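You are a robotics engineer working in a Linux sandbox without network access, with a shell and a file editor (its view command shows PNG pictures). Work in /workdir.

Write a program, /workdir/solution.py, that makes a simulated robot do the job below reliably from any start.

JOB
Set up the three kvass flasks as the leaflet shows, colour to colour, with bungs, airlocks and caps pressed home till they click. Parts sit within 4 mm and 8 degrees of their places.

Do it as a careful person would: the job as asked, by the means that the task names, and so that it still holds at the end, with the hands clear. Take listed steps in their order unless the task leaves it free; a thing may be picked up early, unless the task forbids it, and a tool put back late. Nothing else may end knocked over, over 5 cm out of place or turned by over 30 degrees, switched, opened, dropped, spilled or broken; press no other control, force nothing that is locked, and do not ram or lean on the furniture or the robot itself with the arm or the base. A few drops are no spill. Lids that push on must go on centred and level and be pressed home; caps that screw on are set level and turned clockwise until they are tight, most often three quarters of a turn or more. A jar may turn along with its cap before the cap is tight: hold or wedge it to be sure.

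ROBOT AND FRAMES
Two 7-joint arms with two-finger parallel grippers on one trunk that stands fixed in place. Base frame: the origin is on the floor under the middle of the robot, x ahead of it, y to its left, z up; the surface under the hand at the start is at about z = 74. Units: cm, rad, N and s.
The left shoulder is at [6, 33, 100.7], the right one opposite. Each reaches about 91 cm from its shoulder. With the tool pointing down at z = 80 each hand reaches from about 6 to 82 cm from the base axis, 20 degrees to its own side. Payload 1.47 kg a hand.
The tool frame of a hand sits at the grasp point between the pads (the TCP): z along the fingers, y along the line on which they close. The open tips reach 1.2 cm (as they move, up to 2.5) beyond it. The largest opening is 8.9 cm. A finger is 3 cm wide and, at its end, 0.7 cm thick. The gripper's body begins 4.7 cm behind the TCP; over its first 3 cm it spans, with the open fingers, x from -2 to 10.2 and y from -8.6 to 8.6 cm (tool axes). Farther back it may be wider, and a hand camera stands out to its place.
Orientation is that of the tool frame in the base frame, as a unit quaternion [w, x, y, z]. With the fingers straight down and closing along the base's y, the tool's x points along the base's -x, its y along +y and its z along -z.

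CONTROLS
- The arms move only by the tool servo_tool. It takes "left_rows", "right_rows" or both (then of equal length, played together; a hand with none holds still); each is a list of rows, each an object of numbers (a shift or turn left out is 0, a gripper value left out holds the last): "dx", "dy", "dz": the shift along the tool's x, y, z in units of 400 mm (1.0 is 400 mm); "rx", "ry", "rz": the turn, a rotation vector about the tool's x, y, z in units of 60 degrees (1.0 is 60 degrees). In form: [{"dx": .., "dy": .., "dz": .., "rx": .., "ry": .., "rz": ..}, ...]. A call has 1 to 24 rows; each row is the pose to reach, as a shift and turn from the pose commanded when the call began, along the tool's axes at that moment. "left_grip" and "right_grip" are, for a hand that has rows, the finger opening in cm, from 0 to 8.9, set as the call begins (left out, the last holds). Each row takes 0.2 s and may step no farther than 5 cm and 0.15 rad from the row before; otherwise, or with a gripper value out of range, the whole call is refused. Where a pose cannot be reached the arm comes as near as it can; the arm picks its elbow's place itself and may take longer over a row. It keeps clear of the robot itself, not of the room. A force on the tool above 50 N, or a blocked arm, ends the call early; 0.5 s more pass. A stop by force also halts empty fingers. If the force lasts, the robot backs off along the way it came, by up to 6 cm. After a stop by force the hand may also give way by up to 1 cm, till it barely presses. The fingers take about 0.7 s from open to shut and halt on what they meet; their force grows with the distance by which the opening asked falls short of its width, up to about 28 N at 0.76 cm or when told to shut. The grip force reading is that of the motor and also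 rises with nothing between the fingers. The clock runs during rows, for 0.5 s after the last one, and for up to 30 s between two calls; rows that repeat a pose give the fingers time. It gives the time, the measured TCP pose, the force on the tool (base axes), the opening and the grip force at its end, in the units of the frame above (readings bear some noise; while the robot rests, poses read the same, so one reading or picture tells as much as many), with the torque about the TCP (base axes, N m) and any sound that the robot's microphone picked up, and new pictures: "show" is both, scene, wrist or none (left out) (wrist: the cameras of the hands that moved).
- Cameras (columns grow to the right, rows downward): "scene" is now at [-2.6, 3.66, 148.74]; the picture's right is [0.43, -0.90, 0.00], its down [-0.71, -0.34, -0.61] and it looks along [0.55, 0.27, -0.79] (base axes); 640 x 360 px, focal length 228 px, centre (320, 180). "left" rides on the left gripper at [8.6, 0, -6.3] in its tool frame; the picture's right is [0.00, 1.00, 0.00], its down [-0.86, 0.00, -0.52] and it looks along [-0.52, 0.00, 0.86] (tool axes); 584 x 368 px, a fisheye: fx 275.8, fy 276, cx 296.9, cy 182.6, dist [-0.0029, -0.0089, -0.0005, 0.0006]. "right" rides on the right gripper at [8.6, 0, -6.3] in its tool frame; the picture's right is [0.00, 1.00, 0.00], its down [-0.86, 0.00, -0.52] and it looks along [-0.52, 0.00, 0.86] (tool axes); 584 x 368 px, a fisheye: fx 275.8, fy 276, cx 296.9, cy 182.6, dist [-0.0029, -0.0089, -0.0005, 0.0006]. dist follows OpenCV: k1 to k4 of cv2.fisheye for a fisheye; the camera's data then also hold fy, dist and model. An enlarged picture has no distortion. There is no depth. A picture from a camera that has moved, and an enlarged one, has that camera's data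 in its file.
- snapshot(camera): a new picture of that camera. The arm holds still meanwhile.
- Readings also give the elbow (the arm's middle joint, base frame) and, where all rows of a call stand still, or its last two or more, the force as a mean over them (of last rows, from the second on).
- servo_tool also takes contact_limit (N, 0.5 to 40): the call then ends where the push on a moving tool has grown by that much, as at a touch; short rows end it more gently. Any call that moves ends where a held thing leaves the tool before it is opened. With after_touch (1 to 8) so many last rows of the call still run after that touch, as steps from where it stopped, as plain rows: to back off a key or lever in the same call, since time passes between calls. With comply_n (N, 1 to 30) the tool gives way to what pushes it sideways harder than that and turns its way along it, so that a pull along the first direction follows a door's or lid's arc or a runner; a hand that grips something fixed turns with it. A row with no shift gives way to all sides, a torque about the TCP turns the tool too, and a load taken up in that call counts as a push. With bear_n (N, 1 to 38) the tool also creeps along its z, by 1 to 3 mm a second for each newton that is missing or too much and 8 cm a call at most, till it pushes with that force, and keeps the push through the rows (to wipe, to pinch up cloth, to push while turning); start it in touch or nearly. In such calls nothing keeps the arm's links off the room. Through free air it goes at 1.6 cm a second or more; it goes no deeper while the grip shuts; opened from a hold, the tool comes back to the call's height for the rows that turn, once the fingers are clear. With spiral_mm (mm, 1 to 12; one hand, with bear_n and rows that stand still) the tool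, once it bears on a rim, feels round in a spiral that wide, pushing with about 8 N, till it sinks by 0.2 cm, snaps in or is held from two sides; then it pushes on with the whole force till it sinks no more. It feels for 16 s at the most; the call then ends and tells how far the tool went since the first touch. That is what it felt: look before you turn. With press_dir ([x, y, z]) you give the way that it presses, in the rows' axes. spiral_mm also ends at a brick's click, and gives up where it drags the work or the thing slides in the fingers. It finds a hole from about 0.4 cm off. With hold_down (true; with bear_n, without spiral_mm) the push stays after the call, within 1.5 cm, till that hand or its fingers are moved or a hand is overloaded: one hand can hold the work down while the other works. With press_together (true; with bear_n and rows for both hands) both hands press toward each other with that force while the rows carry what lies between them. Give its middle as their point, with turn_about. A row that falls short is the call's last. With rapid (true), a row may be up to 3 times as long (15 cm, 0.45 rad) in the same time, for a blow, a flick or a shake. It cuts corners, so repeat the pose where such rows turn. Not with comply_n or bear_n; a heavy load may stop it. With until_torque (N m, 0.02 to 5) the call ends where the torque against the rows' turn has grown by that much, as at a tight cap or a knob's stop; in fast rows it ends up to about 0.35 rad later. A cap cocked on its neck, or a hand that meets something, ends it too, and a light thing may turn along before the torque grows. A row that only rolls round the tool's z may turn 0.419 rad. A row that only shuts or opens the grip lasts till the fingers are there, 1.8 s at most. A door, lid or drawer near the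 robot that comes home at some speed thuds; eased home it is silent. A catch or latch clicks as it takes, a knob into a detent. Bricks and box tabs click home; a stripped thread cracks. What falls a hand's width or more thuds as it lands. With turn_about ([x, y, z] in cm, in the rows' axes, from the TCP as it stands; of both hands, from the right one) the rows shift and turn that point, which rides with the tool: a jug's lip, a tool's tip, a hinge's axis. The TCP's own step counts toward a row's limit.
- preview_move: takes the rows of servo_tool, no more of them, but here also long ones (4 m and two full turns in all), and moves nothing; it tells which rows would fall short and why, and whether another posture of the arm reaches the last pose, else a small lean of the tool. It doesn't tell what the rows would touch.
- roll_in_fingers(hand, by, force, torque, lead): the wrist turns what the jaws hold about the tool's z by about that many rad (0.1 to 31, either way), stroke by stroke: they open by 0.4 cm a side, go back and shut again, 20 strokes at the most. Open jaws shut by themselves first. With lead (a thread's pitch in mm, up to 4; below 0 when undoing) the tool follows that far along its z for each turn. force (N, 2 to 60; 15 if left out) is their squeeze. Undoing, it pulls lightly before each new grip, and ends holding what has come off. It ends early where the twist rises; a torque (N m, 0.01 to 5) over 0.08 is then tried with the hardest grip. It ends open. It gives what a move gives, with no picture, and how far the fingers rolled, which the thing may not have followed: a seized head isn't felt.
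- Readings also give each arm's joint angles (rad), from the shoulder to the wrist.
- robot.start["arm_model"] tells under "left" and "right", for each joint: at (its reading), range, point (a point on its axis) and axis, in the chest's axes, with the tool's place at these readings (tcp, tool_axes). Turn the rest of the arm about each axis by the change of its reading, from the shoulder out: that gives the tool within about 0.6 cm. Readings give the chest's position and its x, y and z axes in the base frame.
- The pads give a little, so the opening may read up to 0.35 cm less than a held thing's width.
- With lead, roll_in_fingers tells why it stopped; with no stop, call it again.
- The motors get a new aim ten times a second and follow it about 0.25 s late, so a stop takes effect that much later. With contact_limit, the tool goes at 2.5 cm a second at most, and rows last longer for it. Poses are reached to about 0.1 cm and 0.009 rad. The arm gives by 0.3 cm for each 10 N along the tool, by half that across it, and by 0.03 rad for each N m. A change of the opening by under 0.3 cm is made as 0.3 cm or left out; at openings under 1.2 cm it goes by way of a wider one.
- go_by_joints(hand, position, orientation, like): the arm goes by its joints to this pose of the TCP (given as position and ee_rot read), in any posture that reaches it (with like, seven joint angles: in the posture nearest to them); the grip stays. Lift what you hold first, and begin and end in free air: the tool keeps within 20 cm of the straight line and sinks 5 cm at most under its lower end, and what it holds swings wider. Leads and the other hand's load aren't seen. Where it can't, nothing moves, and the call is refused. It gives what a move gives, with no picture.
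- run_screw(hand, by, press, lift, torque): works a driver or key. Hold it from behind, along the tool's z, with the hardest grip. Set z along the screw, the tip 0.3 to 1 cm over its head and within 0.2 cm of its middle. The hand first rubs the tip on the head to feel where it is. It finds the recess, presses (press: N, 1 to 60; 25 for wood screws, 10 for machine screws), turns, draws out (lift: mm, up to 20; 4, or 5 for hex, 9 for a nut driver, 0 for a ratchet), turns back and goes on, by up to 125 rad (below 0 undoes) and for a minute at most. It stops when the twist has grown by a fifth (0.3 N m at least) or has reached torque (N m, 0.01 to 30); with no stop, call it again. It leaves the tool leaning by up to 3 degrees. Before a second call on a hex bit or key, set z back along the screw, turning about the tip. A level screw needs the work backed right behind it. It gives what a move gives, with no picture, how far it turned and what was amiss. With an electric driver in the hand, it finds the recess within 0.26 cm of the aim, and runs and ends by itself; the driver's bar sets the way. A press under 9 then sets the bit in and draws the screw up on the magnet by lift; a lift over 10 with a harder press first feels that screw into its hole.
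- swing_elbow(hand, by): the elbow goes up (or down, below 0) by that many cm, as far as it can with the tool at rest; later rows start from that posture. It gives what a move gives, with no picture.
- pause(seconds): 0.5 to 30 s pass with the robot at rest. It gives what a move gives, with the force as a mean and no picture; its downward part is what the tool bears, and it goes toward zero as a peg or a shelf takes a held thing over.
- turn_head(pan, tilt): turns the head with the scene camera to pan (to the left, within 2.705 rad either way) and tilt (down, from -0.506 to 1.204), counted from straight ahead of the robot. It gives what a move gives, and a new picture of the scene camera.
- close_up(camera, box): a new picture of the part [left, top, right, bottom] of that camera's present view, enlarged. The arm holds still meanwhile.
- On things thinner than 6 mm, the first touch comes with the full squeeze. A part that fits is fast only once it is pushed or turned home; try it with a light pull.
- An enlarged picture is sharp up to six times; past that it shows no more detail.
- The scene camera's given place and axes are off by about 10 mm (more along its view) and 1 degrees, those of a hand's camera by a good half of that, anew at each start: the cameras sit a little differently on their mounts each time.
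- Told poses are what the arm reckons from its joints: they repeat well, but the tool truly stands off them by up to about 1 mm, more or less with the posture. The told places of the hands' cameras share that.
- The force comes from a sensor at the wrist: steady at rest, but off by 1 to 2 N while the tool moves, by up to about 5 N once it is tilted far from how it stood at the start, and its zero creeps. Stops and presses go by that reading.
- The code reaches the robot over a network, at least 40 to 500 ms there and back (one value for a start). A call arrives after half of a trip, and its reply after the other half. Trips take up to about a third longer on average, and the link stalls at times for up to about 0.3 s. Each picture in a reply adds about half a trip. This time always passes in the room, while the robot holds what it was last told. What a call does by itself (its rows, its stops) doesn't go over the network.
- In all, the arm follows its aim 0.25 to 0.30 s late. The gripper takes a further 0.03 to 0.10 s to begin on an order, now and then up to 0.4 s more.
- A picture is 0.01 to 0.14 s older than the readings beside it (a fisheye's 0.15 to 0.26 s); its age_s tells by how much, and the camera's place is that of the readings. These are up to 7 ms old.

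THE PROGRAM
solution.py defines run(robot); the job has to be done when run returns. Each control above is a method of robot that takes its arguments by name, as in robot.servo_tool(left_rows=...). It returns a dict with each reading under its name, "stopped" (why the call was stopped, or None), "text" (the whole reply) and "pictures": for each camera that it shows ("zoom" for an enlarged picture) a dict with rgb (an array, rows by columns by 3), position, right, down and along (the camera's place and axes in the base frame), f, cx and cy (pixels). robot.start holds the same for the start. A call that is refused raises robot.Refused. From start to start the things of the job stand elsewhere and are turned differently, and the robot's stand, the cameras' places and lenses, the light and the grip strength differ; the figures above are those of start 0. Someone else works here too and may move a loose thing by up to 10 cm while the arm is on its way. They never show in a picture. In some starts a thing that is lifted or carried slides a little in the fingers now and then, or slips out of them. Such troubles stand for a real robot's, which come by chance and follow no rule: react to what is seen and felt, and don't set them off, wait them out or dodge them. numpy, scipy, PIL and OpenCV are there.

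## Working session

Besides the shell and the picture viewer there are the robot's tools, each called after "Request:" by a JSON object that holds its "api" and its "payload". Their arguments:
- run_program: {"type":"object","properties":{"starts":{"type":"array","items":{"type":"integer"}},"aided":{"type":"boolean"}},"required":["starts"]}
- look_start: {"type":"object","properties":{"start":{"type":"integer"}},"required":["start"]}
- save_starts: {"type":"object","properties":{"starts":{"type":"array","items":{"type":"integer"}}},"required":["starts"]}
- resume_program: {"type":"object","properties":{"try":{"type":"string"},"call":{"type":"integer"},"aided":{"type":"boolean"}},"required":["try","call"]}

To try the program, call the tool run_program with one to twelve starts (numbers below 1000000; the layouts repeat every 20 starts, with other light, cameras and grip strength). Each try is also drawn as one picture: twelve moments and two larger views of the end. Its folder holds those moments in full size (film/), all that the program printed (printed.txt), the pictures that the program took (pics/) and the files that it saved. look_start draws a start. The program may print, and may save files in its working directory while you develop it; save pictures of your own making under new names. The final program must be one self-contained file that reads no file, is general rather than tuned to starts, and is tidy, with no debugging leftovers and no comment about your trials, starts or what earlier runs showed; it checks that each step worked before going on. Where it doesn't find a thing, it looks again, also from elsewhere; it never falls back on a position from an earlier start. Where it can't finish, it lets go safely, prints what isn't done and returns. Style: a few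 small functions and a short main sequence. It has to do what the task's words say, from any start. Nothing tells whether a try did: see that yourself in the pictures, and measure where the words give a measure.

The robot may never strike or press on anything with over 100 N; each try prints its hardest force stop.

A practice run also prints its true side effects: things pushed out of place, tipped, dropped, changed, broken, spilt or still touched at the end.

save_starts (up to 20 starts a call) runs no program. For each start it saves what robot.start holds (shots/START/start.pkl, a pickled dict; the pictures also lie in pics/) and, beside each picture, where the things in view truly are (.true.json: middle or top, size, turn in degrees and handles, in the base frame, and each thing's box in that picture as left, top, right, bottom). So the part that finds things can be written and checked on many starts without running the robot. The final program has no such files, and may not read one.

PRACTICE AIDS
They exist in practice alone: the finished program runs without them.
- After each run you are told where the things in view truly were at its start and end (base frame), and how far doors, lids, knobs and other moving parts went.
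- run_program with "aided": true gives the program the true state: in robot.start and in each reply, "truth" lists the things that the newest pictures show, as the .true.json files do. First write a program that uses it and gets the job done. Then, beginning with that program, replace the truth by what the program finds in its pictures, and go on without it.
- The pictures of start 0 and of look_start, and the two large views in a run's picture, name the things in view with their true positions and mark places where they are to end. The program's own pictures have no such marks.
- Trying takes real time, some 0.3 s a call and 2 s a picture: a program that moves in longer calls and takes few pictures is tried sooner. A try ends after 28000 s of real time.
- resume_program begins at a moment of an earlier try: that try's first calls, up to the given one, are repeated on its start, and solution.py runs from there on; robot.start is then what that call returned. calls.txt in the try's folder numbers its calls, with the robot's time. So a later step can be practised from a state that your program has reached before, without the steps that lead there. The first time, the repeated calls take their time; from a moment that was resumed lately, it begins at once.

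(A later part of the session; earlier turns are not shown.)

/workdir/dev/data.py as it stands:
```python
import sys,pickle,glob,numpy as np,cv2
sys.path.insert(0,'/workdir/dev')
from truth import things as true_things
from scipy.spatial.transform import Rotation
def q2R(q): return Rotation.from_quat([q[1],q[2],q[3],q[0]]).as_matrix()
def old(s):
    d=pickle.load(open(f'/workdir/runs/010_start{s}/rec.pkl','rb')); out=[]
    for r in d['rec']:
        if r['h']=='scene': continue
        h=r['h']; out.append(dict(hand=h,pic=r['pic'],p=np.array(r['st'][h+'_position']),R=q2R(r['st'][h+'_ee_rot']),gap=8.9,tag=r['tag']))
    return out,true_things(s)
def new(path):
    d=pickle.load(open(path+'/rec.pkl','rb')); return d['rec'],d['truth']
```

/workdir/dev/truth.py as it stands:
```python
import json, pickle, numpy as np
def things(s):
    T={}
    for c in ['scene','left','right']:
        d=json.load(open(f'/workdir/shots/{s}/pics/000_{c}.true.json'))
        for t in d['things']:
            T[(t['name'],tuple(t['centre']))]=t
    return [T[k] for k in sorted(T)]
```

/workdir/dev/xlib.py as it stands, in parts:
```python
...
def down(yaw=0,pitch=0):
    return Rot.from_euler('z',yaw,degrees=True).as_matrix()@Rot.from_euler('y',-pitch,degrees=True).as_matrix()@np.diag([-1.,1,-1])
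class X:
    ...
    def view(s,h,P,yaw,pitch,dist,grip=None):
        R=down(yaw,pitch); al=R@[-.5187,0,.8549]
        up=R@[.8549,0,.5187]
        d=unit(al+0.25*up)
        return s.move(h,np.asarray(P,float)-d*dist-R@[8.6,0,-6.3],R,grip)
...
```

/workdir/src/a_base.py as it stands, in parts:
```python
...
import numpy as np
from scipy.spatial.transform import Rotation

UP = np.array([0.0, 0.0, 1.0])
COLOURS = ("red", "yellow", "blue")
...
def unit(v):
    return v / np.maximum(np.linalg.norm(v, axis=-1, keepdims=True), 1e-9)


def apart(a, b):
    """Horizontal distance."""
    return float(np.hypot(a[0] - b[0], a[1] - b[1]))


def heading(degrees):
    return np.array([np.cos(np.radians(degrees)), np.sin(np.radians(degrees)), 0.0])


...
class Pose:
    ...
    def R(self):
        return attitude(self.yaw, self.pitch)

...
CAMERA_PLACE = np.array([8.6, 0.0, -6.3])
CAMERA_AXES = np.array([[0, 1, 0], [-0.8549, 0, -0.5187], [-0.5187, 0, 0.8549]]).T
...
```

View /workdir/dev/m.png

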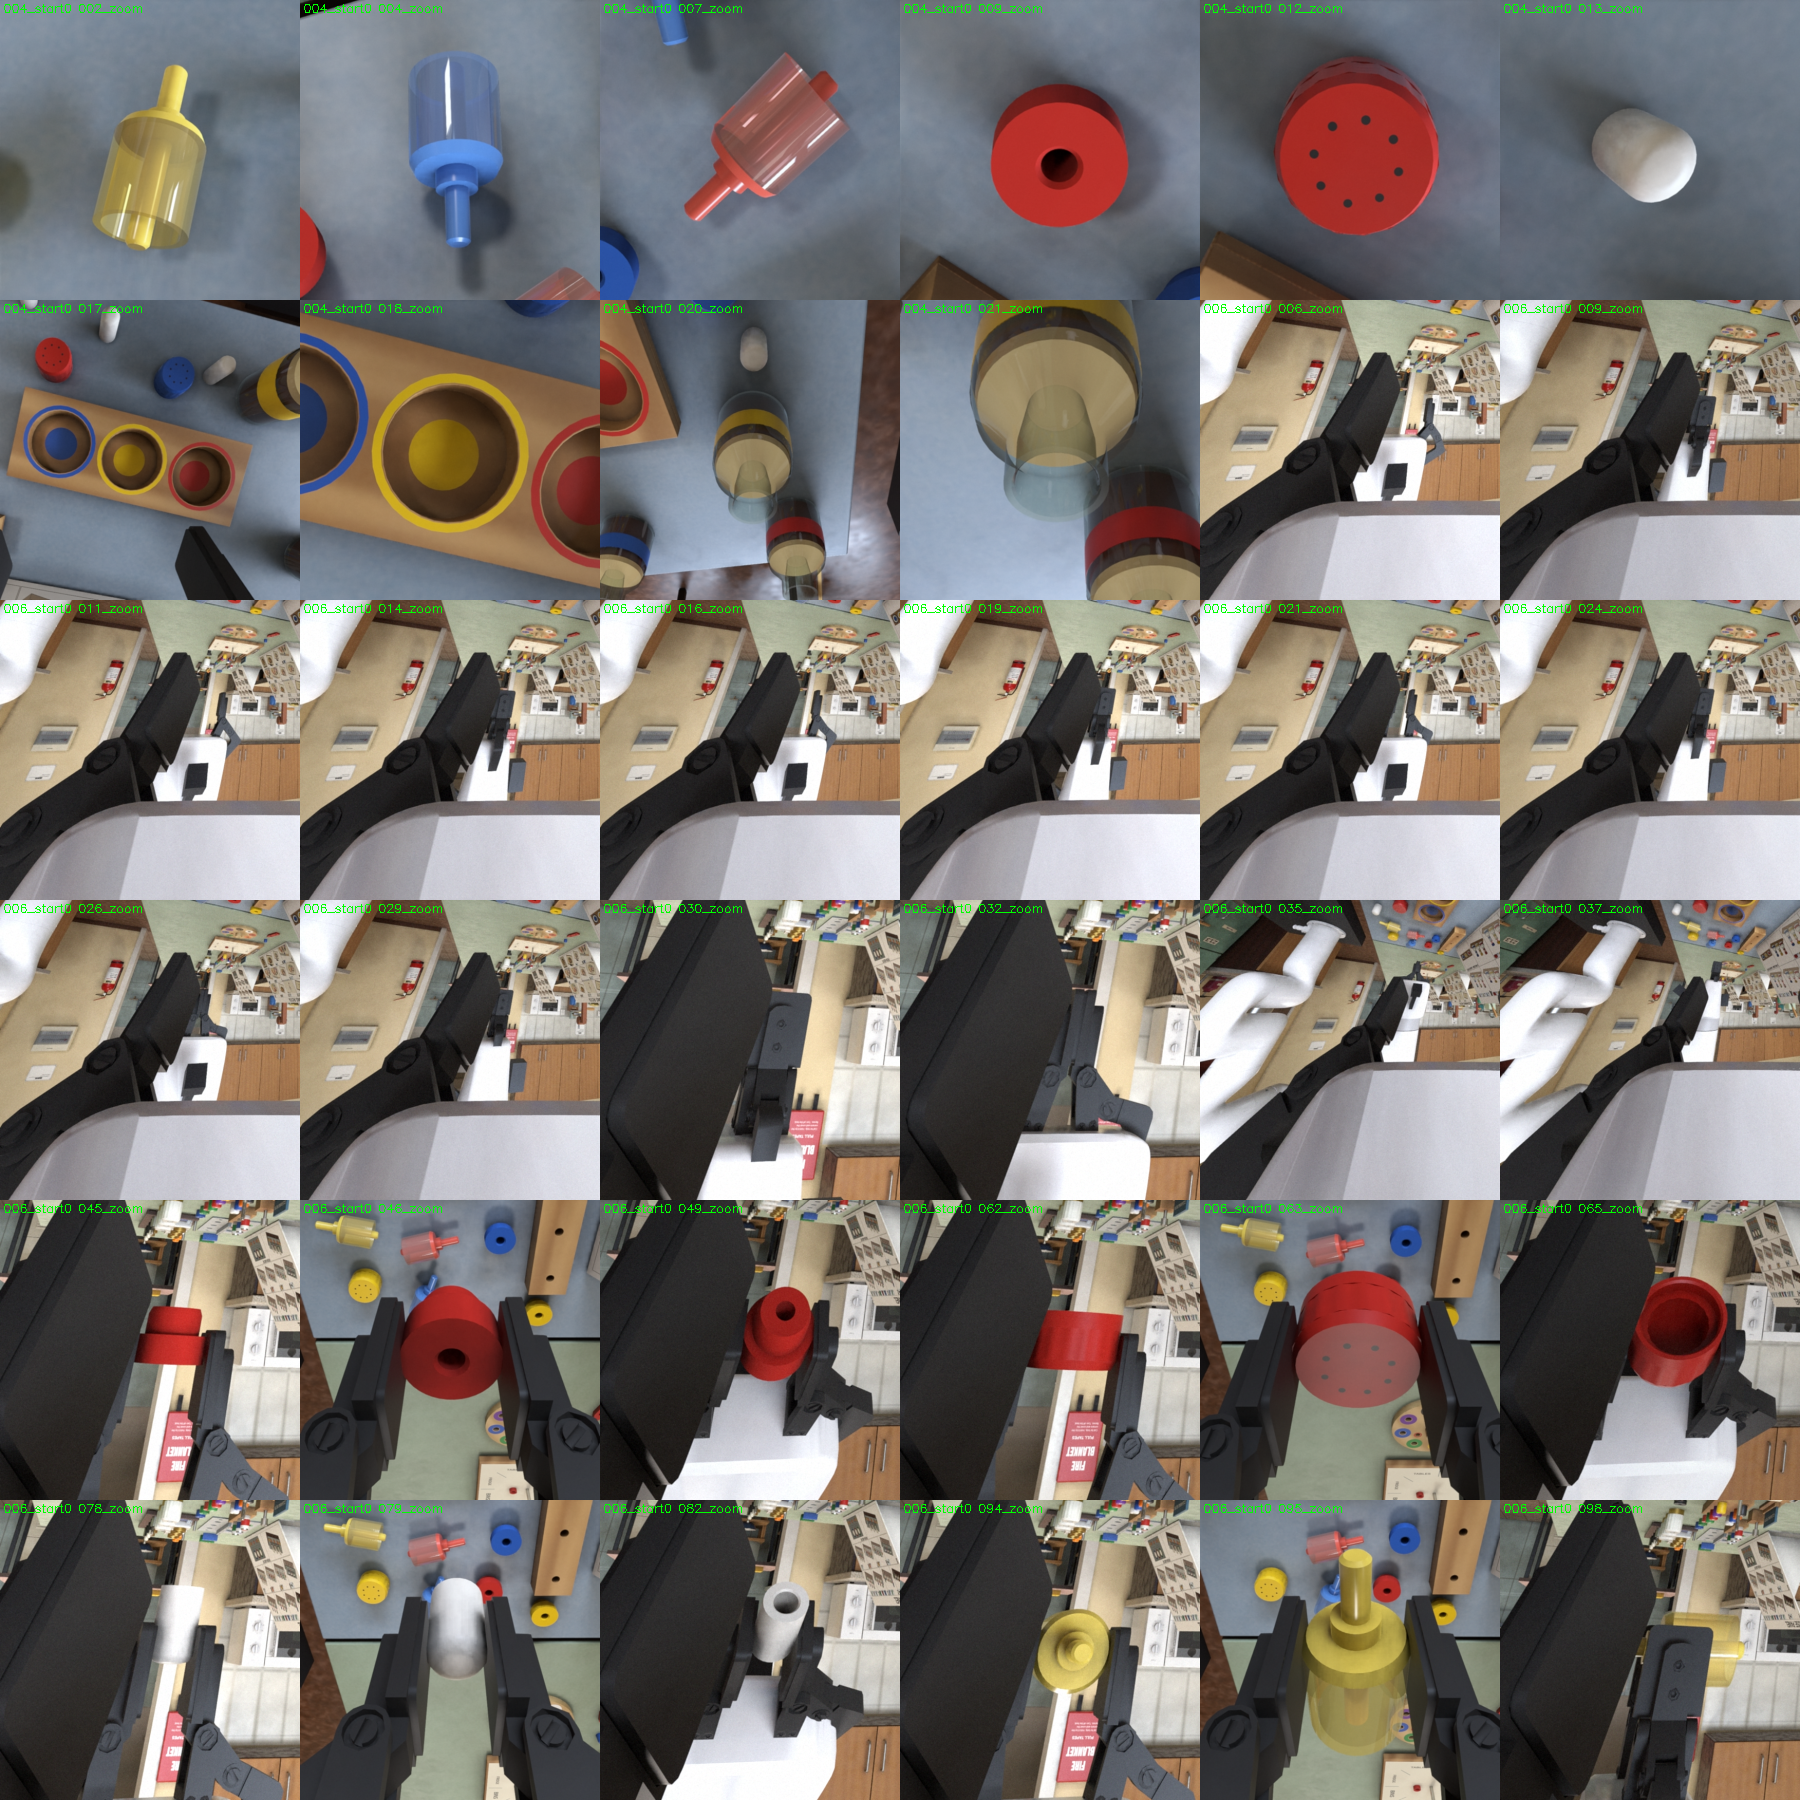

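```bash
cd /workdir && cat > src/b_things.py <<'E'

# ---------------------------------------------------------------- the things

@dataclass
class Shape:
    """A body of revolution, as (height, radius) pairs from its foot up."""
    profile: list
    marks: list = ()      # further circles that show on it
    width: float = 0.0    # between the jaws
    station: float = 0.0  # height at which the jaws take it
    depth: float = 0.0    # how far the finger tips reach past that point
    seat: float = 0.0     # height of its foot over the foot of what it sits on

    @property
    def height(self):
        return self.profile[-1][0]

    @property
    def radius(self):
        return max(r for _, r in self.profile)


SHAPES = {
    "well": Shape([(0, 4.15)], [(0, 3.78)]),
    "floor": Shape([(0, 1.95)]),
    "flask": Shape([(0, 3.5), (7.6, 3.5), (9.8, 1.85), (11.8, 1.85)], [], 3.69, 10.9, 1.0, -1.6),
    "foam": Shape([(6.8, 3.25), (7.3, 3.25)]),
    "band": Shape([(3.4, 3.52), (5.6, 3.52)]),
    "bung": Shape([(0, 1.25), (1.2, 1.3), (1.2, 1.9), (2.4, 1.9)], [(2.4, 0.65)], 3.8, 1.8, 0.55, 10.6),
    "airlock": Shape([(0, 0.35), (0.15, 0.47), (2.2, 0.47), (2.2, 0.8), (3.0, 0.8), (3.0, 1.6), (3.4, 1.8),
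                      (7.0, 1.8), (7.0, 0.47), (7.6, 0.47)], [], 3.6, 4.9, 1.2, 0.2),
    "bell": Shape([(0, 1.05), (2.7, 1.05), (3.15, 0.85), (3.4, 0.4)], [], 2.1, 2.4, 0.6, 4.6),
    "cap": Shape([(0, 2.15), (2.25, 2.15), (2.4, 2.0)], [], 4.3, 1.4, 0.8, 6.3),
}


@dataclass(eq=False)
class Thing:
    kind: str
    colour: str
    foot: np.ndarray
    axis: np.ndarray
    trust: float = 0.0

    def __str__(self):
        return f"{self.colour} {self.kind}"

    @property
    def shape(self):
        return SHAPES[self.kind]

    @property
    def middle(self):
        return self.at(self.shape.height / 2)

    @property
    def top(self):
        return self.at(self.shape.height)

    def at(self, height):
        return self.foot + self.axis * height

    def moved(self, shift, turn=np.zeros(3)):
        """Shifted, and turned about its middle."""
        axis = Rotation.from_rotvec(turn).apply(self.axis)
        return replace(self, foot=self.middle + shift - axis * self.shape.height / 2, axis=axis)

    def circles(self, pairs, n):
        """Points round it at each (height, radius), and the outward directions."""
        a = unit(np.cross(self.axis, UP if abs(self.axis[2]) < 0.9 else [1, 0, 0]))
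        angles = np.linspace(0, 2 * np.pi, n, endpoint=False)[:, None]
        out = np.cos(angles) * a + np.sin(angles) * np.cross(self.axis, a)
        return np.array([self.at(z) + r * out for z, r in pairs]), out

    def hulls(self):
        """Point sets whose convex hulls make up the body."""
        rings = self.circles(self.shape.profile, 32)[0]
        return [rings[i:i + 2].reshape(-1, 3) for i in range(max(1, len(rings) - 1))]

    def edges(self, eye):
        """Points on the rims and flanks that show from the eye, each with its edge's direction."""
        points, tangents = [], []
        for z, r in [*self.shape.profile, *self.shape.marks]:
            ring, out = self.circles([(z, r)], int(14 + 22 * min(r, 2.5)))
            points.append(ring[0]), tangents.append(np.cross(self.axis, out))
        side = unit(np.cross(self.axis, eye - self.middle))
        front = np.cross(side, self.axis)
        for (z0, r0), (z1, r1) in zip(self.shape.profile, self.shape.profile[1:]):
            for t in (np.arange(int((z1 - z0) / 0.22)) + 0.5) / max(1, int((z1 - z0) / 0.22)):
                z, r, flare = z0 + t * (z1 - z0), r0 + t * (r1 - r0), (r1 - r0) / (z1 - z0)
                sight = eye - self.at(z)
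                cos = (r + flare * (sight @ self.axis)) / max(sight @ front, 1e-6)
                for sign in (-1, 1) if abs(cos) < 0.95 else ():
                    out = cos * front + sign * np.sqrt(1 - cos ** 2) * side
                    points.append([self.at(z) + r * out]), tangents.append([self.axis + flare * out])
        points, tangents = np.vstack(points), np.vstack(tangents)
        rays = points[:, None] + unit(eye - points)[:, None] * np.geomspace(0.1, 8, 24)[:, None] - self.foot
        heights = rays @ self.axis
        radii = np.interp(heights, *np.transpose(self.shape.profile), left=0, right=0)
        shown = (np.linalg.norm(rays - heights[..., None] * self.axis, axis=2) > radii - 0.02).all(axis=1)
        return points[shown], tangents[shown]


def block(middle, axes, size):
    """The corners of a box."""
    return middle + np.array(list(itertools.product((-0.5, 0.5), repeat=3))) * size @ np.transpose(axes)


def finger_tip(gap):
    """How far the finger tips reach beyond the grasp point."""
    return np.sqrt(5.5 ** 2 - (gap / 2 - 0.9) ** 2) - 3

E
cat > src/c_vision.py <<'E'

# ---------------------------------------------------------------- pictures

def ramp(x, low, high):
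    return np.clip((x - low) / (high - low), 0, 1)


def paint(size, polygons):
    """A mask of the convex hulls of point sets given in pixels."""
    mask = np.zeros(size, np.uint8)
    for points in polygons:
        cv2.fillConvexPoly(mask, cv2.convexHull(np.int32(np.clip(points, -9e3, 9e3) * 16)), 1, shift=4)
    return mask


def sample(image, uv):
    flat = np.float32(uv).reshape(-1, uv.shape[-2], 2)
    return cv2.remap(image, flat, None, cv2.INTER_LINEAR).reshape(uv.shape[:-1] + image.shape[2:])


class View:
    """An enlarged picture of a hand's camera."""

    def __init__(self, picture, arm):
        self.arm, self.p, self.R, self.gap = arm, arm.p, arm.R, arm.gap
        self.f, self.centre = picture["f"], np.array([picture["cx"], picture["cy"]])
        self.light = np.log(cv2.GaussianBlur(np.float32(picture["rgb"]), (0, 0), 0.7) + 4)
        self.size = self.light.shape[:2]

    @property
    def eye(self):
        return self.p + self.R @ (CAMERA_PLACE + self.arm.mount[:3])

    @property
    def axes(self):
        return self.R @ CAMERA_AXES @ Rotation.from_rotvec(self.arm.mount[3:]).as_matrix()

    def project(self, points):
        seen = (points - self.eye) @ self.axes
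        return self.centre + self.f * seen[..., :2] / np.maximum(seen[..., 2:], 0.5)

    def tint(self, name):
        """How well each pixel matches a colour, judged against the colour of the table top."""
        red, green, blue = np.moveaxis(self.light - self.arm.table_colour, 2, 0)
        a, b, bright = red - green, blue - green, (red + green + blue) / 3
        lit = ramp(np.maximum(red, blue), -1.3, -0.9)
        if name == "red":
            return ramp(a + 0.9 * b, 0.08, 0.24) * ramp(a, 0.1, 0.22) * lit
        if name == "yellow":
            return ramp(-b - 1.5 * a, 0.08, 0.2) * ramp(a, 0.02, 0.08) * ramp(-b, 0.25, 0.45) * lit
        if name == "blue":
            return ramp(b - a, 0.07, 0.19) * lit
        if name == "white":
            return ramp(a - b + 0.22 * bright, 0.04, 0.12) * ramp(a - b, 0.48, 0.38) * ramp(abs(a + b), 0.24, 0.14) * lit
        a0, b0 = {"foam": (0.18, -0.37), "wood": (0.35, -0.48), "table": (0.01, -0.01)}[name]
        return ramp(np.hypot(a - a0, 0.6 * (b - b0)), 0.13, 0.06) * ramp(bright, -1.0, -0.7)

    def clear_of(self, hulls):
        """A mask of the pixels that show neither the robot's own fingers nor one of the given bodies."""
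        tip, fingers = finger_tip(self.gap), []
        for side in (-1, 1):
            pad = block([0, side * (self.gap / 2 + 0.6), tip - 2], np.eye(3), [3.2, 1.4, 4.3])
            link = block([0, side * (self.gap / 2 + 2.5), tip - 6], np.eye(3), [3.2, 4.5, 3])
            fingers.append(self.p + np.vstack([pad, link]) @ self.R.T)
        return np.float32(1 - paint(self.size, [self.project(h) for h in [*fingers, *hulls]]))


# ---------------------------------------------------------------- fitting a shape to the edges in a picture

def twists(shifts=(), turns=()):
    """The ways in which a fit may move a thing, each as large as it is likely to be."""
    return np.array([np.r_[s, 0, 0, 0] for s in shifts] + [np.r_[0, 0, 0, t] for t in turns])


def level(span):
    return [span * heading(0), span * heading(90)]


def edge_strength(view, uv, normals, reach):
    """How sharply the picture changes along each normal, from -reach to reach pixels."""
    offsets = np.arange(-reach - 1, reach + 2)[None, :, None] * normals[:, None]
    along = normals[:, None, ::-1] * [1, -1]
    light = sum(sample(view.light, uv[:, None] + offsets + k * along) for k in (-2, -1, 0, 1, 2)) / 5
    return np.linalg.norm(light[:, 2:] - light[:, :-2], axis=2), uv[:, None] + offsets[:, 1:-1]


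def best_offset(evidence, slopes, span):
    """The move, within the span, that lays the most points on edges: a random search that narrows down."""
    rng, rows, reach = np.random.default_rng(0), np.arange(len(slopes)), evidence.shape[1] // 2
    tries = rng.uniform(-span, span, (2400, slopes.shape[1]))
    spacing = span * 1.5 / 2400 ** (1 / slopes.shape[1])
    for _ in range(4):
        blur = max(0.7, spacing * np.sqrt((slopes ** 2).sum(axis=1).mean()) / 2)
        smooth = cv2.GaussianBlur(evidence, (2 * int(3 * blur) + 1, 1), blur)
        score = smooth[rows, np.clip(np.rint(tries @ slopes.T).astype(int) + reach, 0, 2 * reach)].mean(axis=1)
        best = tries[np.argsort(-score * (1 - 0.05 * (tries ** 2).mean(axis=1)))[:40]]
        tries = np.vstack([best, np.repeat(best, 30, axis=0) + rng.normal(0, spacing, (1200, slopes.shape[1]))])
        spacing /= 2
    return best[0]


def nearest_offset(strength, slopes):
    """The small move that lays the points exactly on the edges next to them, and the share that then lie on one."""
    rows, reach = np.arange(len(slopes)), strength.shape[1] // 2
    peak = 1 + np.argmax((strength * np.exp(-2 * np.linspace(-1, 1, 2 * reach + 1) ** 2))[:, 1:-1], axis=1)
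    before, on, after = (strength[rows, peak + k] for k in (-1, 0, 1))
    miss = peak - reach + np.clip((before - after) / np.minimum(2 * (before - 2 * on + after), -1e-6), -1, 1)
    sharp, move = ramp(on, 0.02, 0.08) * (on >= 0.9 * np.maximum(before, after)), np.zeros(slopes.shape[1])
    for _ in range(6):
        weight = sharp / (1 + ((miss - slopes @ move) * 4 / reach) ** 2)
        move = np.linalg.solve(slopes.T * weight @ slopes + 10 * np.eye(len(move)), slopes.T * weight @ miss)
    return move, float(np.mean(sharp * (abs(miss - slopes @ move) < reach / 3)))


def fit(view, thing, ways, clear=None):
    """Moves a thing in the given ways till its edges lie on those in the picture; trust tells how many do."""
    tint = view.tint(thing.colour)
    clear = np.ones(view.size, np.float32) if clear is None else clear
    for span in (1.0, 0.2, 0, 0):
        points, tangents = thing.edges(view.eye)
        shown = sample(clear, view.project(points)[None])[0] > 0.99
        if shown.sum() < max(12, 0.3 * len(points)):
            return replace(thing, trust=0.0)
        points, tangents = points[shown], tangents[shown]
        uv = view.project(points)
        normals = unit(view.project(points + 0.01 * tangents) - uv)[:, ::-1] * [1, -1]
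        slopes = np.transpose([100 * ((view.project(points + 0.01 * (w[:3] + np.cross(w[3:], points - thing.middle)))
                                       - uv) * normals).sum(axis=1) for w in ways])
        near = int(np.clip(0.12 * view.f / np.linalg.norm(thing.middle - view.eye), 3, 7))
        strength, places = edge_strength(view, uv, normals, near + int(min(140, span * abs(slopes).sum(axis=1).max())))
        if span:
            own = cv2.dilate(sample(tint, places), np.ones((1, 7)))
            move = best_offset(np.float32(np.tanh(strength / 0.12) * (0.3 + own)), slopes, span)
        else:
            move, thing.trust = nearest_offset(strength, slopes)
        thing = thing.moved(*(move @ ways).reshape(2, 3))
    return thing


# ---------------------------------------------------------------- finding things by colour and outline

GRID_CORNER, GRID_SIZE, GRID_SCALE = np.array([5.0, -65.0]), (780, 600), 6.0


class Plan:
    """A picture laid flat on the level plane at a given height, as seen from above."""

    def __init__(self, view, z, hulls=()):
        self.view, self.z, self.eye = view, z, view.eye
        cells = np.mgrid[:GRID_SIZE[0], :GRID_SIZE[1]][::-1].transpose(1, 2, 0)
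        self.uv = np.float32(view.project(self.place(cells)))
        self.clear = view.clear_of(hulls)
        self.seen = sample(self.clear, self.uv)

    def place(self, cells):
        return np.concatenate([GRID_CORNER + cells / GRID_SCALE, np.full(cells.shape[:-1] + (1,), self.z)], axis=-1)

    def cells(self, points):
        rays = points - self.eye
        return ((self.eye + rays * (self.z - self.eye[2]) / np.minimum(rays[..., 2:], -0.5))[..., :2] - GRID_CORNER) * GRID_SCALE

    def tint(self, name):
        return sample(self.view.tint(name) * self.clear, self.uv)

    def stencil(self, hulls):
        """The outline of a body as a mask with a margin, and the cell of the mask's corner."""
        polygons = [self.cells(h) for h in hulls]
        low, high = np.vstack(polygons).min(axis=0).astype(int) - 6, np.vstack(polygons).max(axis=0).astype(int) + 7
        return np.float32(paint(np.clip(high - low, 1, 400)[::-1], [p - low for p in polygons])), low


def window(image, low, size):
    """A part of an image, which may reach beyond its border."""
    return cv2.warpAffine(image, np.float32([[1, 0, -low[0]], [0, 1, -low[1]]]), (int(size[1]), int(size[0])))


def match(plan, tint, hulls, reach):
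    """Slides a body's outline over a tint: the best shift, the area it explains, and how well it is filled."""
    mask, low = plan.stencil(hulls)
    border = cv2.dilate(mask, np.ones((7, 7))) - mask
    reach = int(reach * GRID_SCALE)
    colour, seen = (window(image, low - reach, np.add(mask.shape, 2 * reach)) for image in (tint, plan.seen))
    gain = cv2.matchTemplate(2 * colour - seen, mask, cv2.TM_CCORR) - 0.5 * cv2.matchTemplate(colour, border, cv2.TM_CCORR)
    u, v = cv2.minMaxLoc(gain)[3]
    colour = colour[v:v + mask.shape[0], u:u + mask.shape[1]]
    filled = (colour * mask).sum() / max(mask.sum(), 1) - 0.5 * (colour * border).sum() / max(border.sum(), 1)
    return np.array([u - reach, v - reach, 0]) / GRID_SCALE, gain[v, u] / GRID_SCALE ** 2, filled

E
cat > src/d_stand.py <<'E'

def spot_wells(view, z):
    """The three coloured rings of the stand, or None."""
    plan, wells = Plan(view, z), {}
    radius = np.hypot(*np.mgrid[-30:31, -30:31]) / GRID_SCALE
    ring, beside = abs(radius - 3.97) < 0.3, abs(abs(radius - 3.97) - 0.8) < 0.2
    for colour in COLOURS:
        likeness = cv2.filter2D(plan.tint(colour), -1, np.float32(ring / ring.sum() - beside / beside.sum()))
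        _, best, _, cell = cv2.minMaxLoc(likeness)
        wells[colour] = fit(view, Thing("well", colour, plan.place(np.array(cell)), UP), twists(level(0.4) + [1.5 * UP]), plan.clear)
        if best < 0.2 or wells[colour].trust < 0.5:
            return None
    gaps = sorted(apart(a.foot, b.foot) for a, b in itertools.combinations(wells.values(), 2))
    return wells if np.allclose(gaps, [8.8, 8.8, 17.6], rtol=0.12) else None
E
cat > dev/load.py <<'E'
import sys,types,glob
sys.path.insert(0,'/workdir/dev')
from data import *
src=''.join(open(f).read() for f in sorted(glob.glob('/workdir/src/*.py')))
open('/workdir/dev/_all.py','w').write(src)
import _all as M
from _all import *
class FakeArm:
    def __init__(s,name): s.name=name; s.mount=np.zeros(6); s.table_colour=np.log([125.,130,134])
def mkviews(rec,arms=None):
    arms=arms or {h:FakeArm(h) for h in('left','right')}; out=[]
    for r in rec:
        a=arms[r['hand']]; a.p,a.R,a.gap=r['p'],r['R'],r['gap']; v=View(r['pic'],a); v.rgb=r['pic']['rgb']; out.append(v)
    return out,arms
def draw(v,things,crop=None,size=400,col=(0,255,0)):
    im=np.ascontiguousarray(v.rgb[...,::-1]); 
    if crop is not None:
        c=v.project(crop[0]); h=crop[1]*v.f/np.linalg.norm(crop[0]-v.eye); lo=c-h; k=size/(2*h)
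    else: lo=np.zeros(2); k=size/im.shape[1]
    im=cv2.warpAffine(im,np.float32([[k,0,-lo[0]*k],[0,k,-lo[1]*k]]),(size,size),flags=cv2.INTER_CUBIC)
    for t in things:
        P=t.edges(v.eye)[0] if hasattr(t,'edges') else t
        for u in (v.project(P)-lo)*k:
            if abs(u).max()<5000: cv2.circle(im,(int(u[0]*16),int(u[1]*16)),14,col,-1,cv2.LINE_AA,4)
    return im
def sheet(ims,cols,path='/workdir/dev/m.png'):
    ims=list(ims); ims+= [ims[0]*0]*(-len(ims)%cols)
    cv2.imwrite(path,np.vstack([np.hstack(ims[i:i+cols]) for i in range(0,len(ims),cols)]))
def label(im,s,y=12): cv2.putText(im,s,(3,y),0,.42,(255,0,255),1); return im
np.set_printoptions(precision=2,suppress=True,linewidth=170)
E
cat > dev/t1.py <<'E'
from load import *
import time
sets=[old(s) for s in [0,1,3]]+[new('/workdir/runs/011_start5'),new('/workdir/runs/011_start10')]
for rec,T in sets:
    V,arms=mkviews([r for r in rec if r['pic']['f']>300]); S=np.array([t for t in T if t['name']=='flask stand'][0]['centre'])
    for v in V:
        t0=time.time(); w=spot_wells(v,76.9)
        print(v.arm.name,v.f,None if w is None else (w['yellow'].foot-S,[round(x.trust,2) for x in w.values()]),round(time.time()-t0,2))
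E
cd dev && python3 t1.py
```

```text
left 563.3 None 0.21
left 566.9 (array([0.09, 0.61, 1.38]), [1.0, 0.52, 0.86]) 0.2
left 580.2 (array([0.6 , 0.18, 1.64]), [1.0, 0.51, 0.92]) 0.17
left 610.6 None 0.11
right 566.9 (array([ 0.56, -0.1 ,  1.99]), [0.95, 0.54, 0.91]) 0.17
right 562.5 (array([0.31, 0.21, 2.09]), [0.79, 0.5, 0.82]) 0.17
right 580.9 None 0.12
right 610.6 None 0.11
left 564.3 None 0.1
left 566.1 None 0.1
left 577.9 None 0.1
left 613.7 (array([ 1.29, -0.78,  1.8 ]), [0.81, 0.51, 0.64]) 0.14
right 569.6 (array([-0.03,  0.31,  0.41]), [0.76, 0.52, 0.96]) 0.15
right 563.3 None 0.1
right 580.9 (array([-0.16, -0.43,  0.28]), [0.91, 0.51, 0.91]) 0.15
right 606.9 (array([-0.51, -0.49,  0.28]), [0.91, 0.57, 0.85]) 0.13
left 562.2 (array([-0.4 ,  0.51,  2.39]), [0.95, 0.57, 0.69]) 0.16
left 562.2 (array([0.39, 0.71, 2.37]), [0.88, 0.57, 0.57]) 0.16
left 580.2 None 0.11
left 606.9 (array([ 0.97, -0.1 ,  2.34]), [0.75, 0.51, 0.65]) 0.17
right 554.3 (array([ 0.32, -0.13,  2.51]), [0.86, 0.57, 0.93]) 0.17
right 566.9 None 0.12
right 582.0 None 0.15
right 579.3 None 0.12
left 381.9 (array([ 0.17, -0.68,  1.42]), [0.88, 0.6, 0.76]) 0.26
left 378.6 None 0.1
left 393.8 None 0.06
left 541.0 (array([0.37, 0.45, 1.66]), [0.81, 0.51, 0.71]) 0.15
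left 551.3 None 0.11
left 516.1 (array([ 0.26, -0.55,  1.41]), [0.9, 0.64, 0.85]) 0.18
right 372.0 None 0.1
right 378.6 None 0.09
right 393.8 None 0.06
right 536.3 (array([0.01, 0.26, 1.98]), [0.88, 0.53, 0.84]) 0.14
right 550.3 None 0.1
right 516.1 (array([-0.15, -0.21,  1.87]), [0.88, 0.54, 0.76]) 0.14
left 381.9 None 0.1
left 378.6 None 0.11
left 400.4 None 0.1
left 537.2 (array([0.03, 1.19, 0.93]), [0.93, 0.52, 1.0]) 0.15
left 553.0 None 0.1
left 515.0 None 0.1
right 373.8 None 0.1
right 378.6 None 0.1
right 405.2 None 0.11
right 522.3 None 0.11
right 550.3 (array([-0.21, -0.03,  1.78]), [1.0, 0.51, 0.94]) 0.14
right 489.8 None 0.1
```

```bash
cd /workdir && sed -i 's/"well": Shape(\[(0, 4.15)\], \[(0, 3.78)\])/"well": Shape([(0, 4.15)])/' src/b_things.py && cat >> src/d_stand.py <<'E'


def calibrate(arm, views, z):
    """Works out how the camera sits on the hand from several pictures of the stand; returns the wells."""
    sightings = []
    for view in views:
        for colour, ring in (spot_wells(view, z) or {}).items():
            floor = fit(view, Thing("floor", colour, ring.foot - WELL_DEPTH * UP, UP), twists(level(0.3) + [UP]))
            sightings += [(view, COLOURS.index(colour), drop, view.project(circle.foot), circle.foot + drop * UP)
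                          for circle, drop in ((ring, 0), (floor, WELL_DEPTH)) if circle.trust > 0.7]
    if len({view for view, *_ in sightings}) < 3:
        return None

    def misses(x):
        arm.mount, wells = x[:6], np.c_[x[6:12].reshape(3, 2), [x[12]] * 3]
        pixels = [(view.project(wells[i] - drop * UP) - uv) * 400 / view.f for view, i, drop, uv, _ in sightings]
        pitch = np.sort([apart(a, b) for a, b in itertools.combinations(wells, 2)]) - WELL_PITCH * np.array([1, 1, 2])
        return np.r_[np.ravel(pixels), 30 * pitch, x[:3] / 2, x[3:6] * 20]

    first = [np.mean([s[4] for s in sightings if s[1] == i], axis=0) for i in range(3)]
    x = least_squares(misses, np.r_[arm.mount, np.ravel([w[:2] for w in first]), z], loss="soft_l1", f_scale=0.5).x
    calibrate.res = misses(x)
    return {colour: Thing("well", colour, np.r_[x[6 + 2 * i:8 + 2 * i], x[12]], UP) for i, colour in enumerate(COLOURS)}


def learn_table_colour(arm, view, wells):
    """Takes the colour of the table top from round the stand."""
    middle = np.mean([w.foot for w in wells.values()], axis=0) - STAND_SIZE[2] * UP
    spots = middle + np.mgrid[-11:11.1:0.5, -21:21.1:0.5, :1].reshape(3, -1).T
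    uv = view.project(spots[(abs(spots - middle)[:, :2] > [7, 16]).any(axis=1)])[None]
    light = sample(view.light, uv)[sample(view.clear_of([]), uv) > 0.99]
    arm.table_colour = np.median(light - light[:, 1:2], axis=0) + np.median(light[:, 1])
E
sed -i 's/^from scipy.spatial.transform import Rotation/from scipy.optimize import least_squares\nfrom scipy.spatial.transform import Rotation/' src/a_base.py
sed -i 's/^SHAPES = {/STAND_SIZE, WELL_PITCH, WELL_DEPTH = np.array([28.0, 10.4, 2.9]), 8.8, 1.55\nSHAPES = {/' src/b_things.py
cat > dev/t1.py <<'E'
from load import *
import time
sets=[old(s) for s in [0,1,2,3,4,6,7,8,9]]+[new('/workdir/runs/011_start5'),new('/workdir/runs/011_start10')]
cal=[]
for rec,T in sets:
    V,arms=mkviews([r for r in rec if r['pic']['f']>300]); S=np.array([t for t in T if t['name']=='flask stand'][0]['centre'])
    for h,a in arms.items():
        vs=[v for v in V if v.arm is a]
        for v in vs:
            w=spot_wells(v,76.9)
            if w: learn_table_colour(a,v,w); break
        w=calibrate(a,vs,76.9); r=calibrate.res
        print(h[0],a.mount*[1,1,1,100,100,100],w['yellow'].foot-S,len(r),'rms %.2f max %.2f'%(r[:-9].std(),abs(r[:-9]).max()),r[-9:-6]/30)
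    cal.append({h:(a.mount,a.table_colour) for h,a in arms.items()})
pickle.dump(cal,open('cal.pkl','wb'))
E
cd dev && python3 t1.py
```

```text
l [ 0.56 -0.09 -0.2   0.16  0.35  0.06] [0.06 0.02 1.61] 57 rms 0.19 max 0.37 [-0.  0. -0.]
r [-0.35  0.4   0.17  0.13 -2.04  0.56] [ 0.12 -0.07  1.64] 57 rms 0.28 max 0.65 [-0.  0.  0.]
l [ 0.91 -0.17  0.32  0.12  3.42 -1.41] [-0.02  0.06  1.72] 57 rms 0.98 max 3.08 [-0.  0.  0.]
r [-0.83  0.89 -0.87  1.54 -0.83 -1.38] [ 0.   -0.13  1.23] 51 rms 0.72 max 1.36 [-0.  0.  0.]
l [ 0.13  0.12  0.1   1.05  2.06 -1.9 ] [0.05 0.1  1.53] 57 rms 0.26 max 0.68 [-0.  0.  0.]
r [ 0.44  0.11  0.88  0.09  1.34 -3.65] [-0.09  0.1   1.45] 53 rms 0.52 max 1.48 [-0.  0. -0.]
l [ 0.78  0.26  0.71 -0.14  0.29 -0.73] [ 0.09 -0.08  1.62] 57 rms 0.20 max 0.47 [-0.  0.  0.]
r [-0.13 -0.31  0.87 -0.43  0.18  0.39] [-0.04 -0.08  1.52] 57 rms 0.27 max 0.64 [-0.  0.  0.]
l [-0.17  0.32  0.2  -0.17  0.72  0.88] [-0.03  0.02  1.4 ] 57 rms 0.16 max 0.37 [-0.  0. -0.]
r [ 1.1   1.23 -0.92 -1.33 -3.99  1.49] [0.2  0.13 1.39] 57 rms 0.52 max 1.36 [-0.  0. -0.]
l [ 0.78 -0.33 -0.85  1.03  1.04 -0.12] [-0.03  0.03  1.42] 55 rms 0.36 max 0.84 [-0.  0. -0.]
r [-0.01  0.43  0.78  0.54  1.46 -0.07] [-0.11 -0.03  1.2 ] 57 rms 0.32 max 0.91 [-0.  0. -0.]
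l [-1.19  0.47  0.45  1.38 -2.47  2.79] [0.03 0.05 1.55] 53 rms 0.52 max 1.19 [-0.  0.  0.]
r [-0.42 -0.05 -0.24 -0.12  0.79 -0.25] [0.03 0.03 1.69] 55 rms 0.15 max 0.31 [-0. -0. -0.]
l [ 0.47 -0.57  0.17 -0.68  0.74  0.39] [-0.02 -0.03  1.4 ] 57 rms 0.41 max 1.00 [-0.  0.  0.]
r [-0.46  0.38  1.02  0.2  -0.7   0.43] [-0.03  0.13  1.59] 57 rms 0.20 max 0.54 [-0. -0. -0.]
l [ 0.12 -1.19 -0.52  0.12  3.13 -1.65] [0.04 0.03 1.48] 51 rms 0.44 max 1.27 [-0.  0.  0.]
r [ 0.22  0.44 -0.01 -0.04 -0.7   0.41] [0.02 0.   1.45] 55 rms 0.13 max 0.42 [-0.  0. -0.]
l [-0.06  0.46  0.5  -0.4   0.12  0.99] [0.04 0.01 1.49] 55 rms 0.17 max 0.49 [-0.  0.  0.]
r [-0.23  0.09  0.64  0.1   0.5  -0.23] [ 0.03 -0.    1.47] 55 rms 0.14 max 0.34 [-0.  0. -0.]
l [ 0.4   0.65 -0.58  0.7   1.01 -0.02] [ 0.06 -0.02  1.5 ] 57 rms 0.16 max 0.50 [-0.  0. -0.]
r [ 0.03  0.17  0.55 -0.49  0.26 -0.88] [-0.    0.02  1.44] 57 rms 0.22 max 0.54 [0. 0. 0.]
```

```bash
cd /workdir && sed -i 's|x\[:3\] / 2, x\[3:6\] \* 20\]|x[:3] / 8, x[3:6] * 4]|' src/d_stand.py && cd dev && python3 t1.py
```

```text
l [ 0.58 -0.12 -0.19  0.09  0.47 -0.09] [0.06 0.02 1.6 ] 57 rms 0.18 max 0.37 [-0.  0. -0.]
r [-0.33  0.57  0.19  0.06 -2.77  1.67] [ 0.13 -0.07  1.63] 57 rms 0.28 max 0.64 [-0.  0.  0.]
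l [ 1.09 -1.04  0.43 -0.46  6.8  -5.82] [-0.02  0.07  1.7 ] 57 rms 0.91 max 2.94 [-0.  0.  0.]
r [-1.09  0.99 -0.99  2.32 -0.54 -3.35] [ 0.   -0.13  1.26] 51 rms 0.72 max 1.53 [-0.  0.  0.]
l [ 0.14 -0.08  0.1   1.    3.01 -3.53] [0.05 0.11 1.53] 57 rms 0.26 max 0.66 [-0.  0.  0.]
r [ 0.47 -0.05  0.88  0.04  1.87 -4.09] [-0.1   0.11  1.46] 53 rms 0.52 max 1.49 [-0.  0. -0.]
l [ 0.84  0.21  0.75 -0.34  0.56 -1.28] [ 0.09 -0.08  1.61] 57 rms 0.20 max 0.44 [-0.  0.  0.]
r [-0.12 -0.35  0.88 -0.48  0.28  0.4 ] [-0.04 -0.08  1.52] 57 rms 0.27 max 0.64 [-0.  0.  0.]
l [-0.18  0.34  0.2  -0.14  0.56  1.26] [-0.03  0.02  1.4 ] 57 rms 0.16 max 0.37 [-0.  0. -0.]
r [ 1.26  1.86 -0.8  -1.93 -6.49  5.16] [0.22 0.11 1.37] 57 rms 0.50 max 1.30 [-0.  0.  0.]
l [ 0.8  -0.5  -0.86  0.97  1.71 -1.06] [-0.03  0.04  1.43] 55 rms 0.36 max 0.84 [-0.  0.  0.]
r [-0.02  0.38  0.77  0.59  1.7  -0.52] [-0.11 -0.03  1.2 ] 57 rms 0.31 max 0.88 [-0.  0. -0.]
l [-1.49  0.83  0.33  2.18 -4.55  6.56] [0.02 0.04 1.59] 53 rms 0.51 max 1.31 [-0.  0. -0.]
r [-0.48 -0.13 -0.27  0.05  1.21 -0.96] [0.03 0.03 1.7 ] 55 rms 0.15 max 0.31 [-0.  0. -0.]
l [ 0.55 -0.7   0.21 -0.92  1.22 -0.13] [-0.02 -0.02  1.4 ] 57 rms 0.41 max 1.02 [-0.  0.  0.]
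r [-0.48  0.56  1.05  0.21 -1.31  0.92] [-0.02  0.13  1.56] 57 rms 0.20 max 0.49 [-0. -0. -0.]
l [ 0.16 -1.64 -0.49 -0.13  5.1  -4.67] [0.05 0.05 1.49] 51 rms 0.42 max 1.34 [-0.  0.  0.]
r [ 0.25  0.55  0.01 -0.13 -1.19  1.13] [ 0.02 -0.    1.45] 55 rms 0.13 max 0.39 [-0.  0. -0.]
l [-0.05  0.49  0.51 -0.43  0.01  1.01] [0.04 0.01 1.48] 55 rms 0.17 max 0.50 [-0.  0.  0.]
r [-0.23  0.08  0.64  0.1   0.51 -0.23] [ 0.03 -0.    1.47] 55 rms 0.14 max 0.34 [-0.  0. -0.]
l [ 0.39  0.66 -0.59  0.73  0.99 -0.04] [ 0.06 -0.02  1.5 ] 57 rms 0.16 max 0.50 [-0.  0. -0.]
r [ 0.06  0.17  0.57 -0.58  0.27 -0.92] [-0.01  0.02  1.43] 57 rms 0.22 max 0.54 [0. 0. 0.]
```

```bash
cd /workdir/dev && cat > t2.py <<'E'
from load import *
sets=[old(s) for s in [0,1,4]]+[new('/workdir/runs/011_start5')]
for rec,T in sets:
    print()
    for r in rec:
        if r['pic']['f']<500: continue
        p=r['pic']; Rc=np.array([p['right'],p['down'],p['along']]).T
        print(r['hand'][0],(p['position']-r['p'])@r['R']-CAMERA_PLACE, Rotation.from_matrix((r['R']@CAMERA_AXES).T@Rc).as_rotvec()*100,p.get('age_s'))
E
python3 t2.py; cat > t3.py <<'E'
from load import *
sets=[old(s) for s in [0,1,2,3,4,6,7,8,9]]+[new('/workdir/runs/011_start5'),new('/workdir/runs/011_start10')]
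for rec,T in sets:
    V,arms=mkviews([r for r in rec if r['pic']['f']>300]); S=np.array([t for t in T if t['name']=='flask stand'][0]['centre'])
    for h,arm in arms.items():
        views=[v for v in V if v.arm is arm]; z=76.9
        sightings = []
        for view in views:
            for colour, ring in (spot_wells(view, z) or {}).items():
                floor = fit(view, Thing("floor", colour, ring.foot - WELL_DEPTH * UP, UP), twists(level(0.3) + [UP]))
                sightings += [(view, COLOURS.index(colour), drop, view.project(circle.foot), circle.foot + drop * UP)
                              for circle, drop in ((ring, 0), (floor, 1)) if circle.trust > 0.7]
        def misses(x):
            arm.mount, wells = x[:6], np.c_[x[6:12].reshape(3, 2), [x[12]] * 3]
            pixels = [((view.project(wells[i] - drop *x[13]* UP)-view.centre)*(1+x[14])+view.centre - uv) * 400 / view.f for view, i, drop, uv, _ in sightings]
            pitch = np.sort([apart(a, b) for a, b in itertools.combinations(wells, 2)]) - WELL_PITCH * np.array([1, 1, 2])
            return np.r_[np.ravel(pixels), 30 * pitch, x[:3] / 8, x[3:6] * 4]
        first = [np.mean([s[4] for s in sightings if s[1] == i], axis=0) for i in range(3)]
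        x = least_squares(misses, np.r_[arm.mount, np.ravel([w[:2] for w in first]), z,1.55,0], loss="soft_l1", f_scale=0.5).x; r=misses(x)
        print(h[0],arm.mount*[1,1,1,100,100,100],x[12:]*[1,1,100],'rms %.2f max %.2f'%(r[:-9].std(),abs(r[:-9]).max()))
E
python3 t3.py
```

```text
l [-0.08  0.    0.06] [ 0.55 -0.09  0.42] 0.175
l [-0.1  -0.    0.06] [ 0.43 -0.19 -0.03] 0.187
l [0.06 0.1  0.08] [-0.   -0.27 -0.2 ] 0.2
l [-0.02  0.12  0.16] [-0.11 -0.23  0.06] 0.177
r [-0.09 -0.    0.11] [-0.01  0.27 -0.01] 0.195
r [-0.1  -0.04 -0.05] [ 0.13  0.29 -0.03] 0.198
r [-0.01 -0.09 -0.01] [-0.03 -0.17  0.15] 0.177
r [ 0.01 -0.17 -0.  ] [-0.11  0.06  0.05] 0.175

l [ 0.09 -0.05  0.11] [ 0.04 -0.1   0.01] 0.2
l [-0.   -0.13  0.1 ] [0.05 0.04 0.15] 0.193
l [-0.03 -0.06  0.12] [0.21 0.07 0.07] 0.181
l [-0.23  0.03  0.12] [0.18 0.35 0.02] 0.199
r [-0.06 -0.28  0.07] [ 0.1  -0.03 -0.47] 0.233
r [ 0.08 -0.1  -0.02] [ 0.29 -0.16  0.11] 0.25
r [ 0.15  0.03 -0.05] [ 0.23 -0.05  0.12] 0.258
r [ 0.26  0.04 -0.09] [-0.01  0.3  -0.03] 0.248

l [0.04 0.07 0.09] [-0.1   0.05 -0.08] 0.228
l [0.07 0.02 0.07] [-0.02  0.2  -0.16] 0.247
l [ 0.12 -0.06  0.1 ] [0.13 0.25 0.2 ] 0.224
l [ 0.05 -0.08  0.05] [0.31 0.18 0.01] 0.245
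r [0.02 0.06 0.16] [ 0.04 -0.02 -0.02] 0.207
r [-0.02  0.06  0.16] [0.18 0.06 0.07] 0.179
r [-0.12  0.08  0.17] [0.35 0.1  0.02] 0.199
r [-0.38  0.01  0.26] [ 0.49 -0.36  0.26] 0.181

l [-0.07 -0.    0.05] [0.14 0.05 0.08] 0.217
l [-0.13  0.07  0.04] [0.3  0.22 0.18] 0.198
l [0.06 0.1  0.12] [ 0.37  0.01 -0.13] 0.194
r [-0.03  0.13 -0.03] [ 0.07 -0.08  0.06] 0.233
r [-0.08  0.02 -0.06] [ 0.14 -0.22 -0.06] 0.218
r [-0.01 -0.12 -0.03] [ 0.39  0.04 -0.01] 0.217
l [ 0.63 -0.1  -0.64  0.58  0.4  -0.01] [77.04  1.6   1.22] rms 0.17 max 0.35
r [-0.24  0.55 -0.52  0.85 -2.6   1.39] [77.07  1.61  2.03] rms 0.25 max 0.47
l [ 1.62 -1.1  -0.86  0.14  6.7  -5.73] [77.11  1.53  4.29] rms 0.88 max 2.81
r [-1.61  0.95  0.18  1.86 -0.54 -3.09] [76.74  1.69 -3.92] rms 0.70 max 1.55
l [-0.11 -0.06  0.7   0.74  2.98 -3.38] [76.95  1.59 -1.94] rms 0.23 max 0.50
r [ 0.53 -0.13  0.48  0.46  2.1  -4.23] [76.92  1.6   1.13] rms 0.51 max 1.56
l [ 0.95  0.21  0.33  0.01  0.53 -1.26] [77.03  1.57  1.25] rms 0.19 max 0.44
r [-0.22 -0.38  0.97 -0.36  0.39  0.33] [76.93  1.58 -0.4 ] rms 0.27 max 0.59
l [-0.33  0.32  0.46 -0.18  0.65  1.15] [76.82  1.59 -0.9 ] rms 0.15 max 0.32
r [ 1.58  1.88 -1.6  -1.5  -6.3   4.74] [76.76  1.52  2.55] rms 0.48 max 1.24
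l [ 0.48 -0.53 -0.04  0.56  1.88 -1.21] [76.85  1.6  -2.54] rms 0.35 max 1.01
r [-0.45  0.38  1.78  0.14  1.62 -0.14] [76.63  1.61 -3.25] rms 0.26 max 0.74
l [-1.67  0.72  1.14  1.49 -3.91  5.22] [77.01  1.62 -2.53] rms 0.48 max 1.18
r [-0.54 -0.16 -0.41  0.36  1.34 -1.22] [77.13  1.59  0.29] rms 0.14 max 0.31
l [ 0.4  -0.64  0.35 -0.79  0.97  0.26] [76.81  1.58 -0.62] rms 0.41 max 0.99
r [-0.46  0.57  0.84  0.47 -1.35  0.95] [76.98  1.58  0.61] rms 0.19 max 0.50
l [ 0.27 -1.57 -0.82  0.05  4.93 -4.95] [76.92  1.58  1.  ] rms 0.41 max 1.32
r [ 0.19  0.53 -0.15  0.22 -1.08  0.91] [76.89  1.61  0.33] rms 0.11 max 0.29
l [-0.22  0.55  0.86 -0.54 -0.14  1.03] [76.9   1.58 -1.09] rms 0.16 max 0.52
r [-0.16  0.04  0.4   0.28  0.61 -0.2 ] [76.9   1.6   0.67] rms 0.12 max 0.34
l [ 0.22  0.62 -0.42  0.88  1.11 -0.01] [76.91  1.58 -0.59] rms 0.13 max 0.50
r [-0.34  0.4   1.15 -0.53 -0.34 -0.84] [76.89  1.57 -2.19] rms 0.19 max 0.48
```

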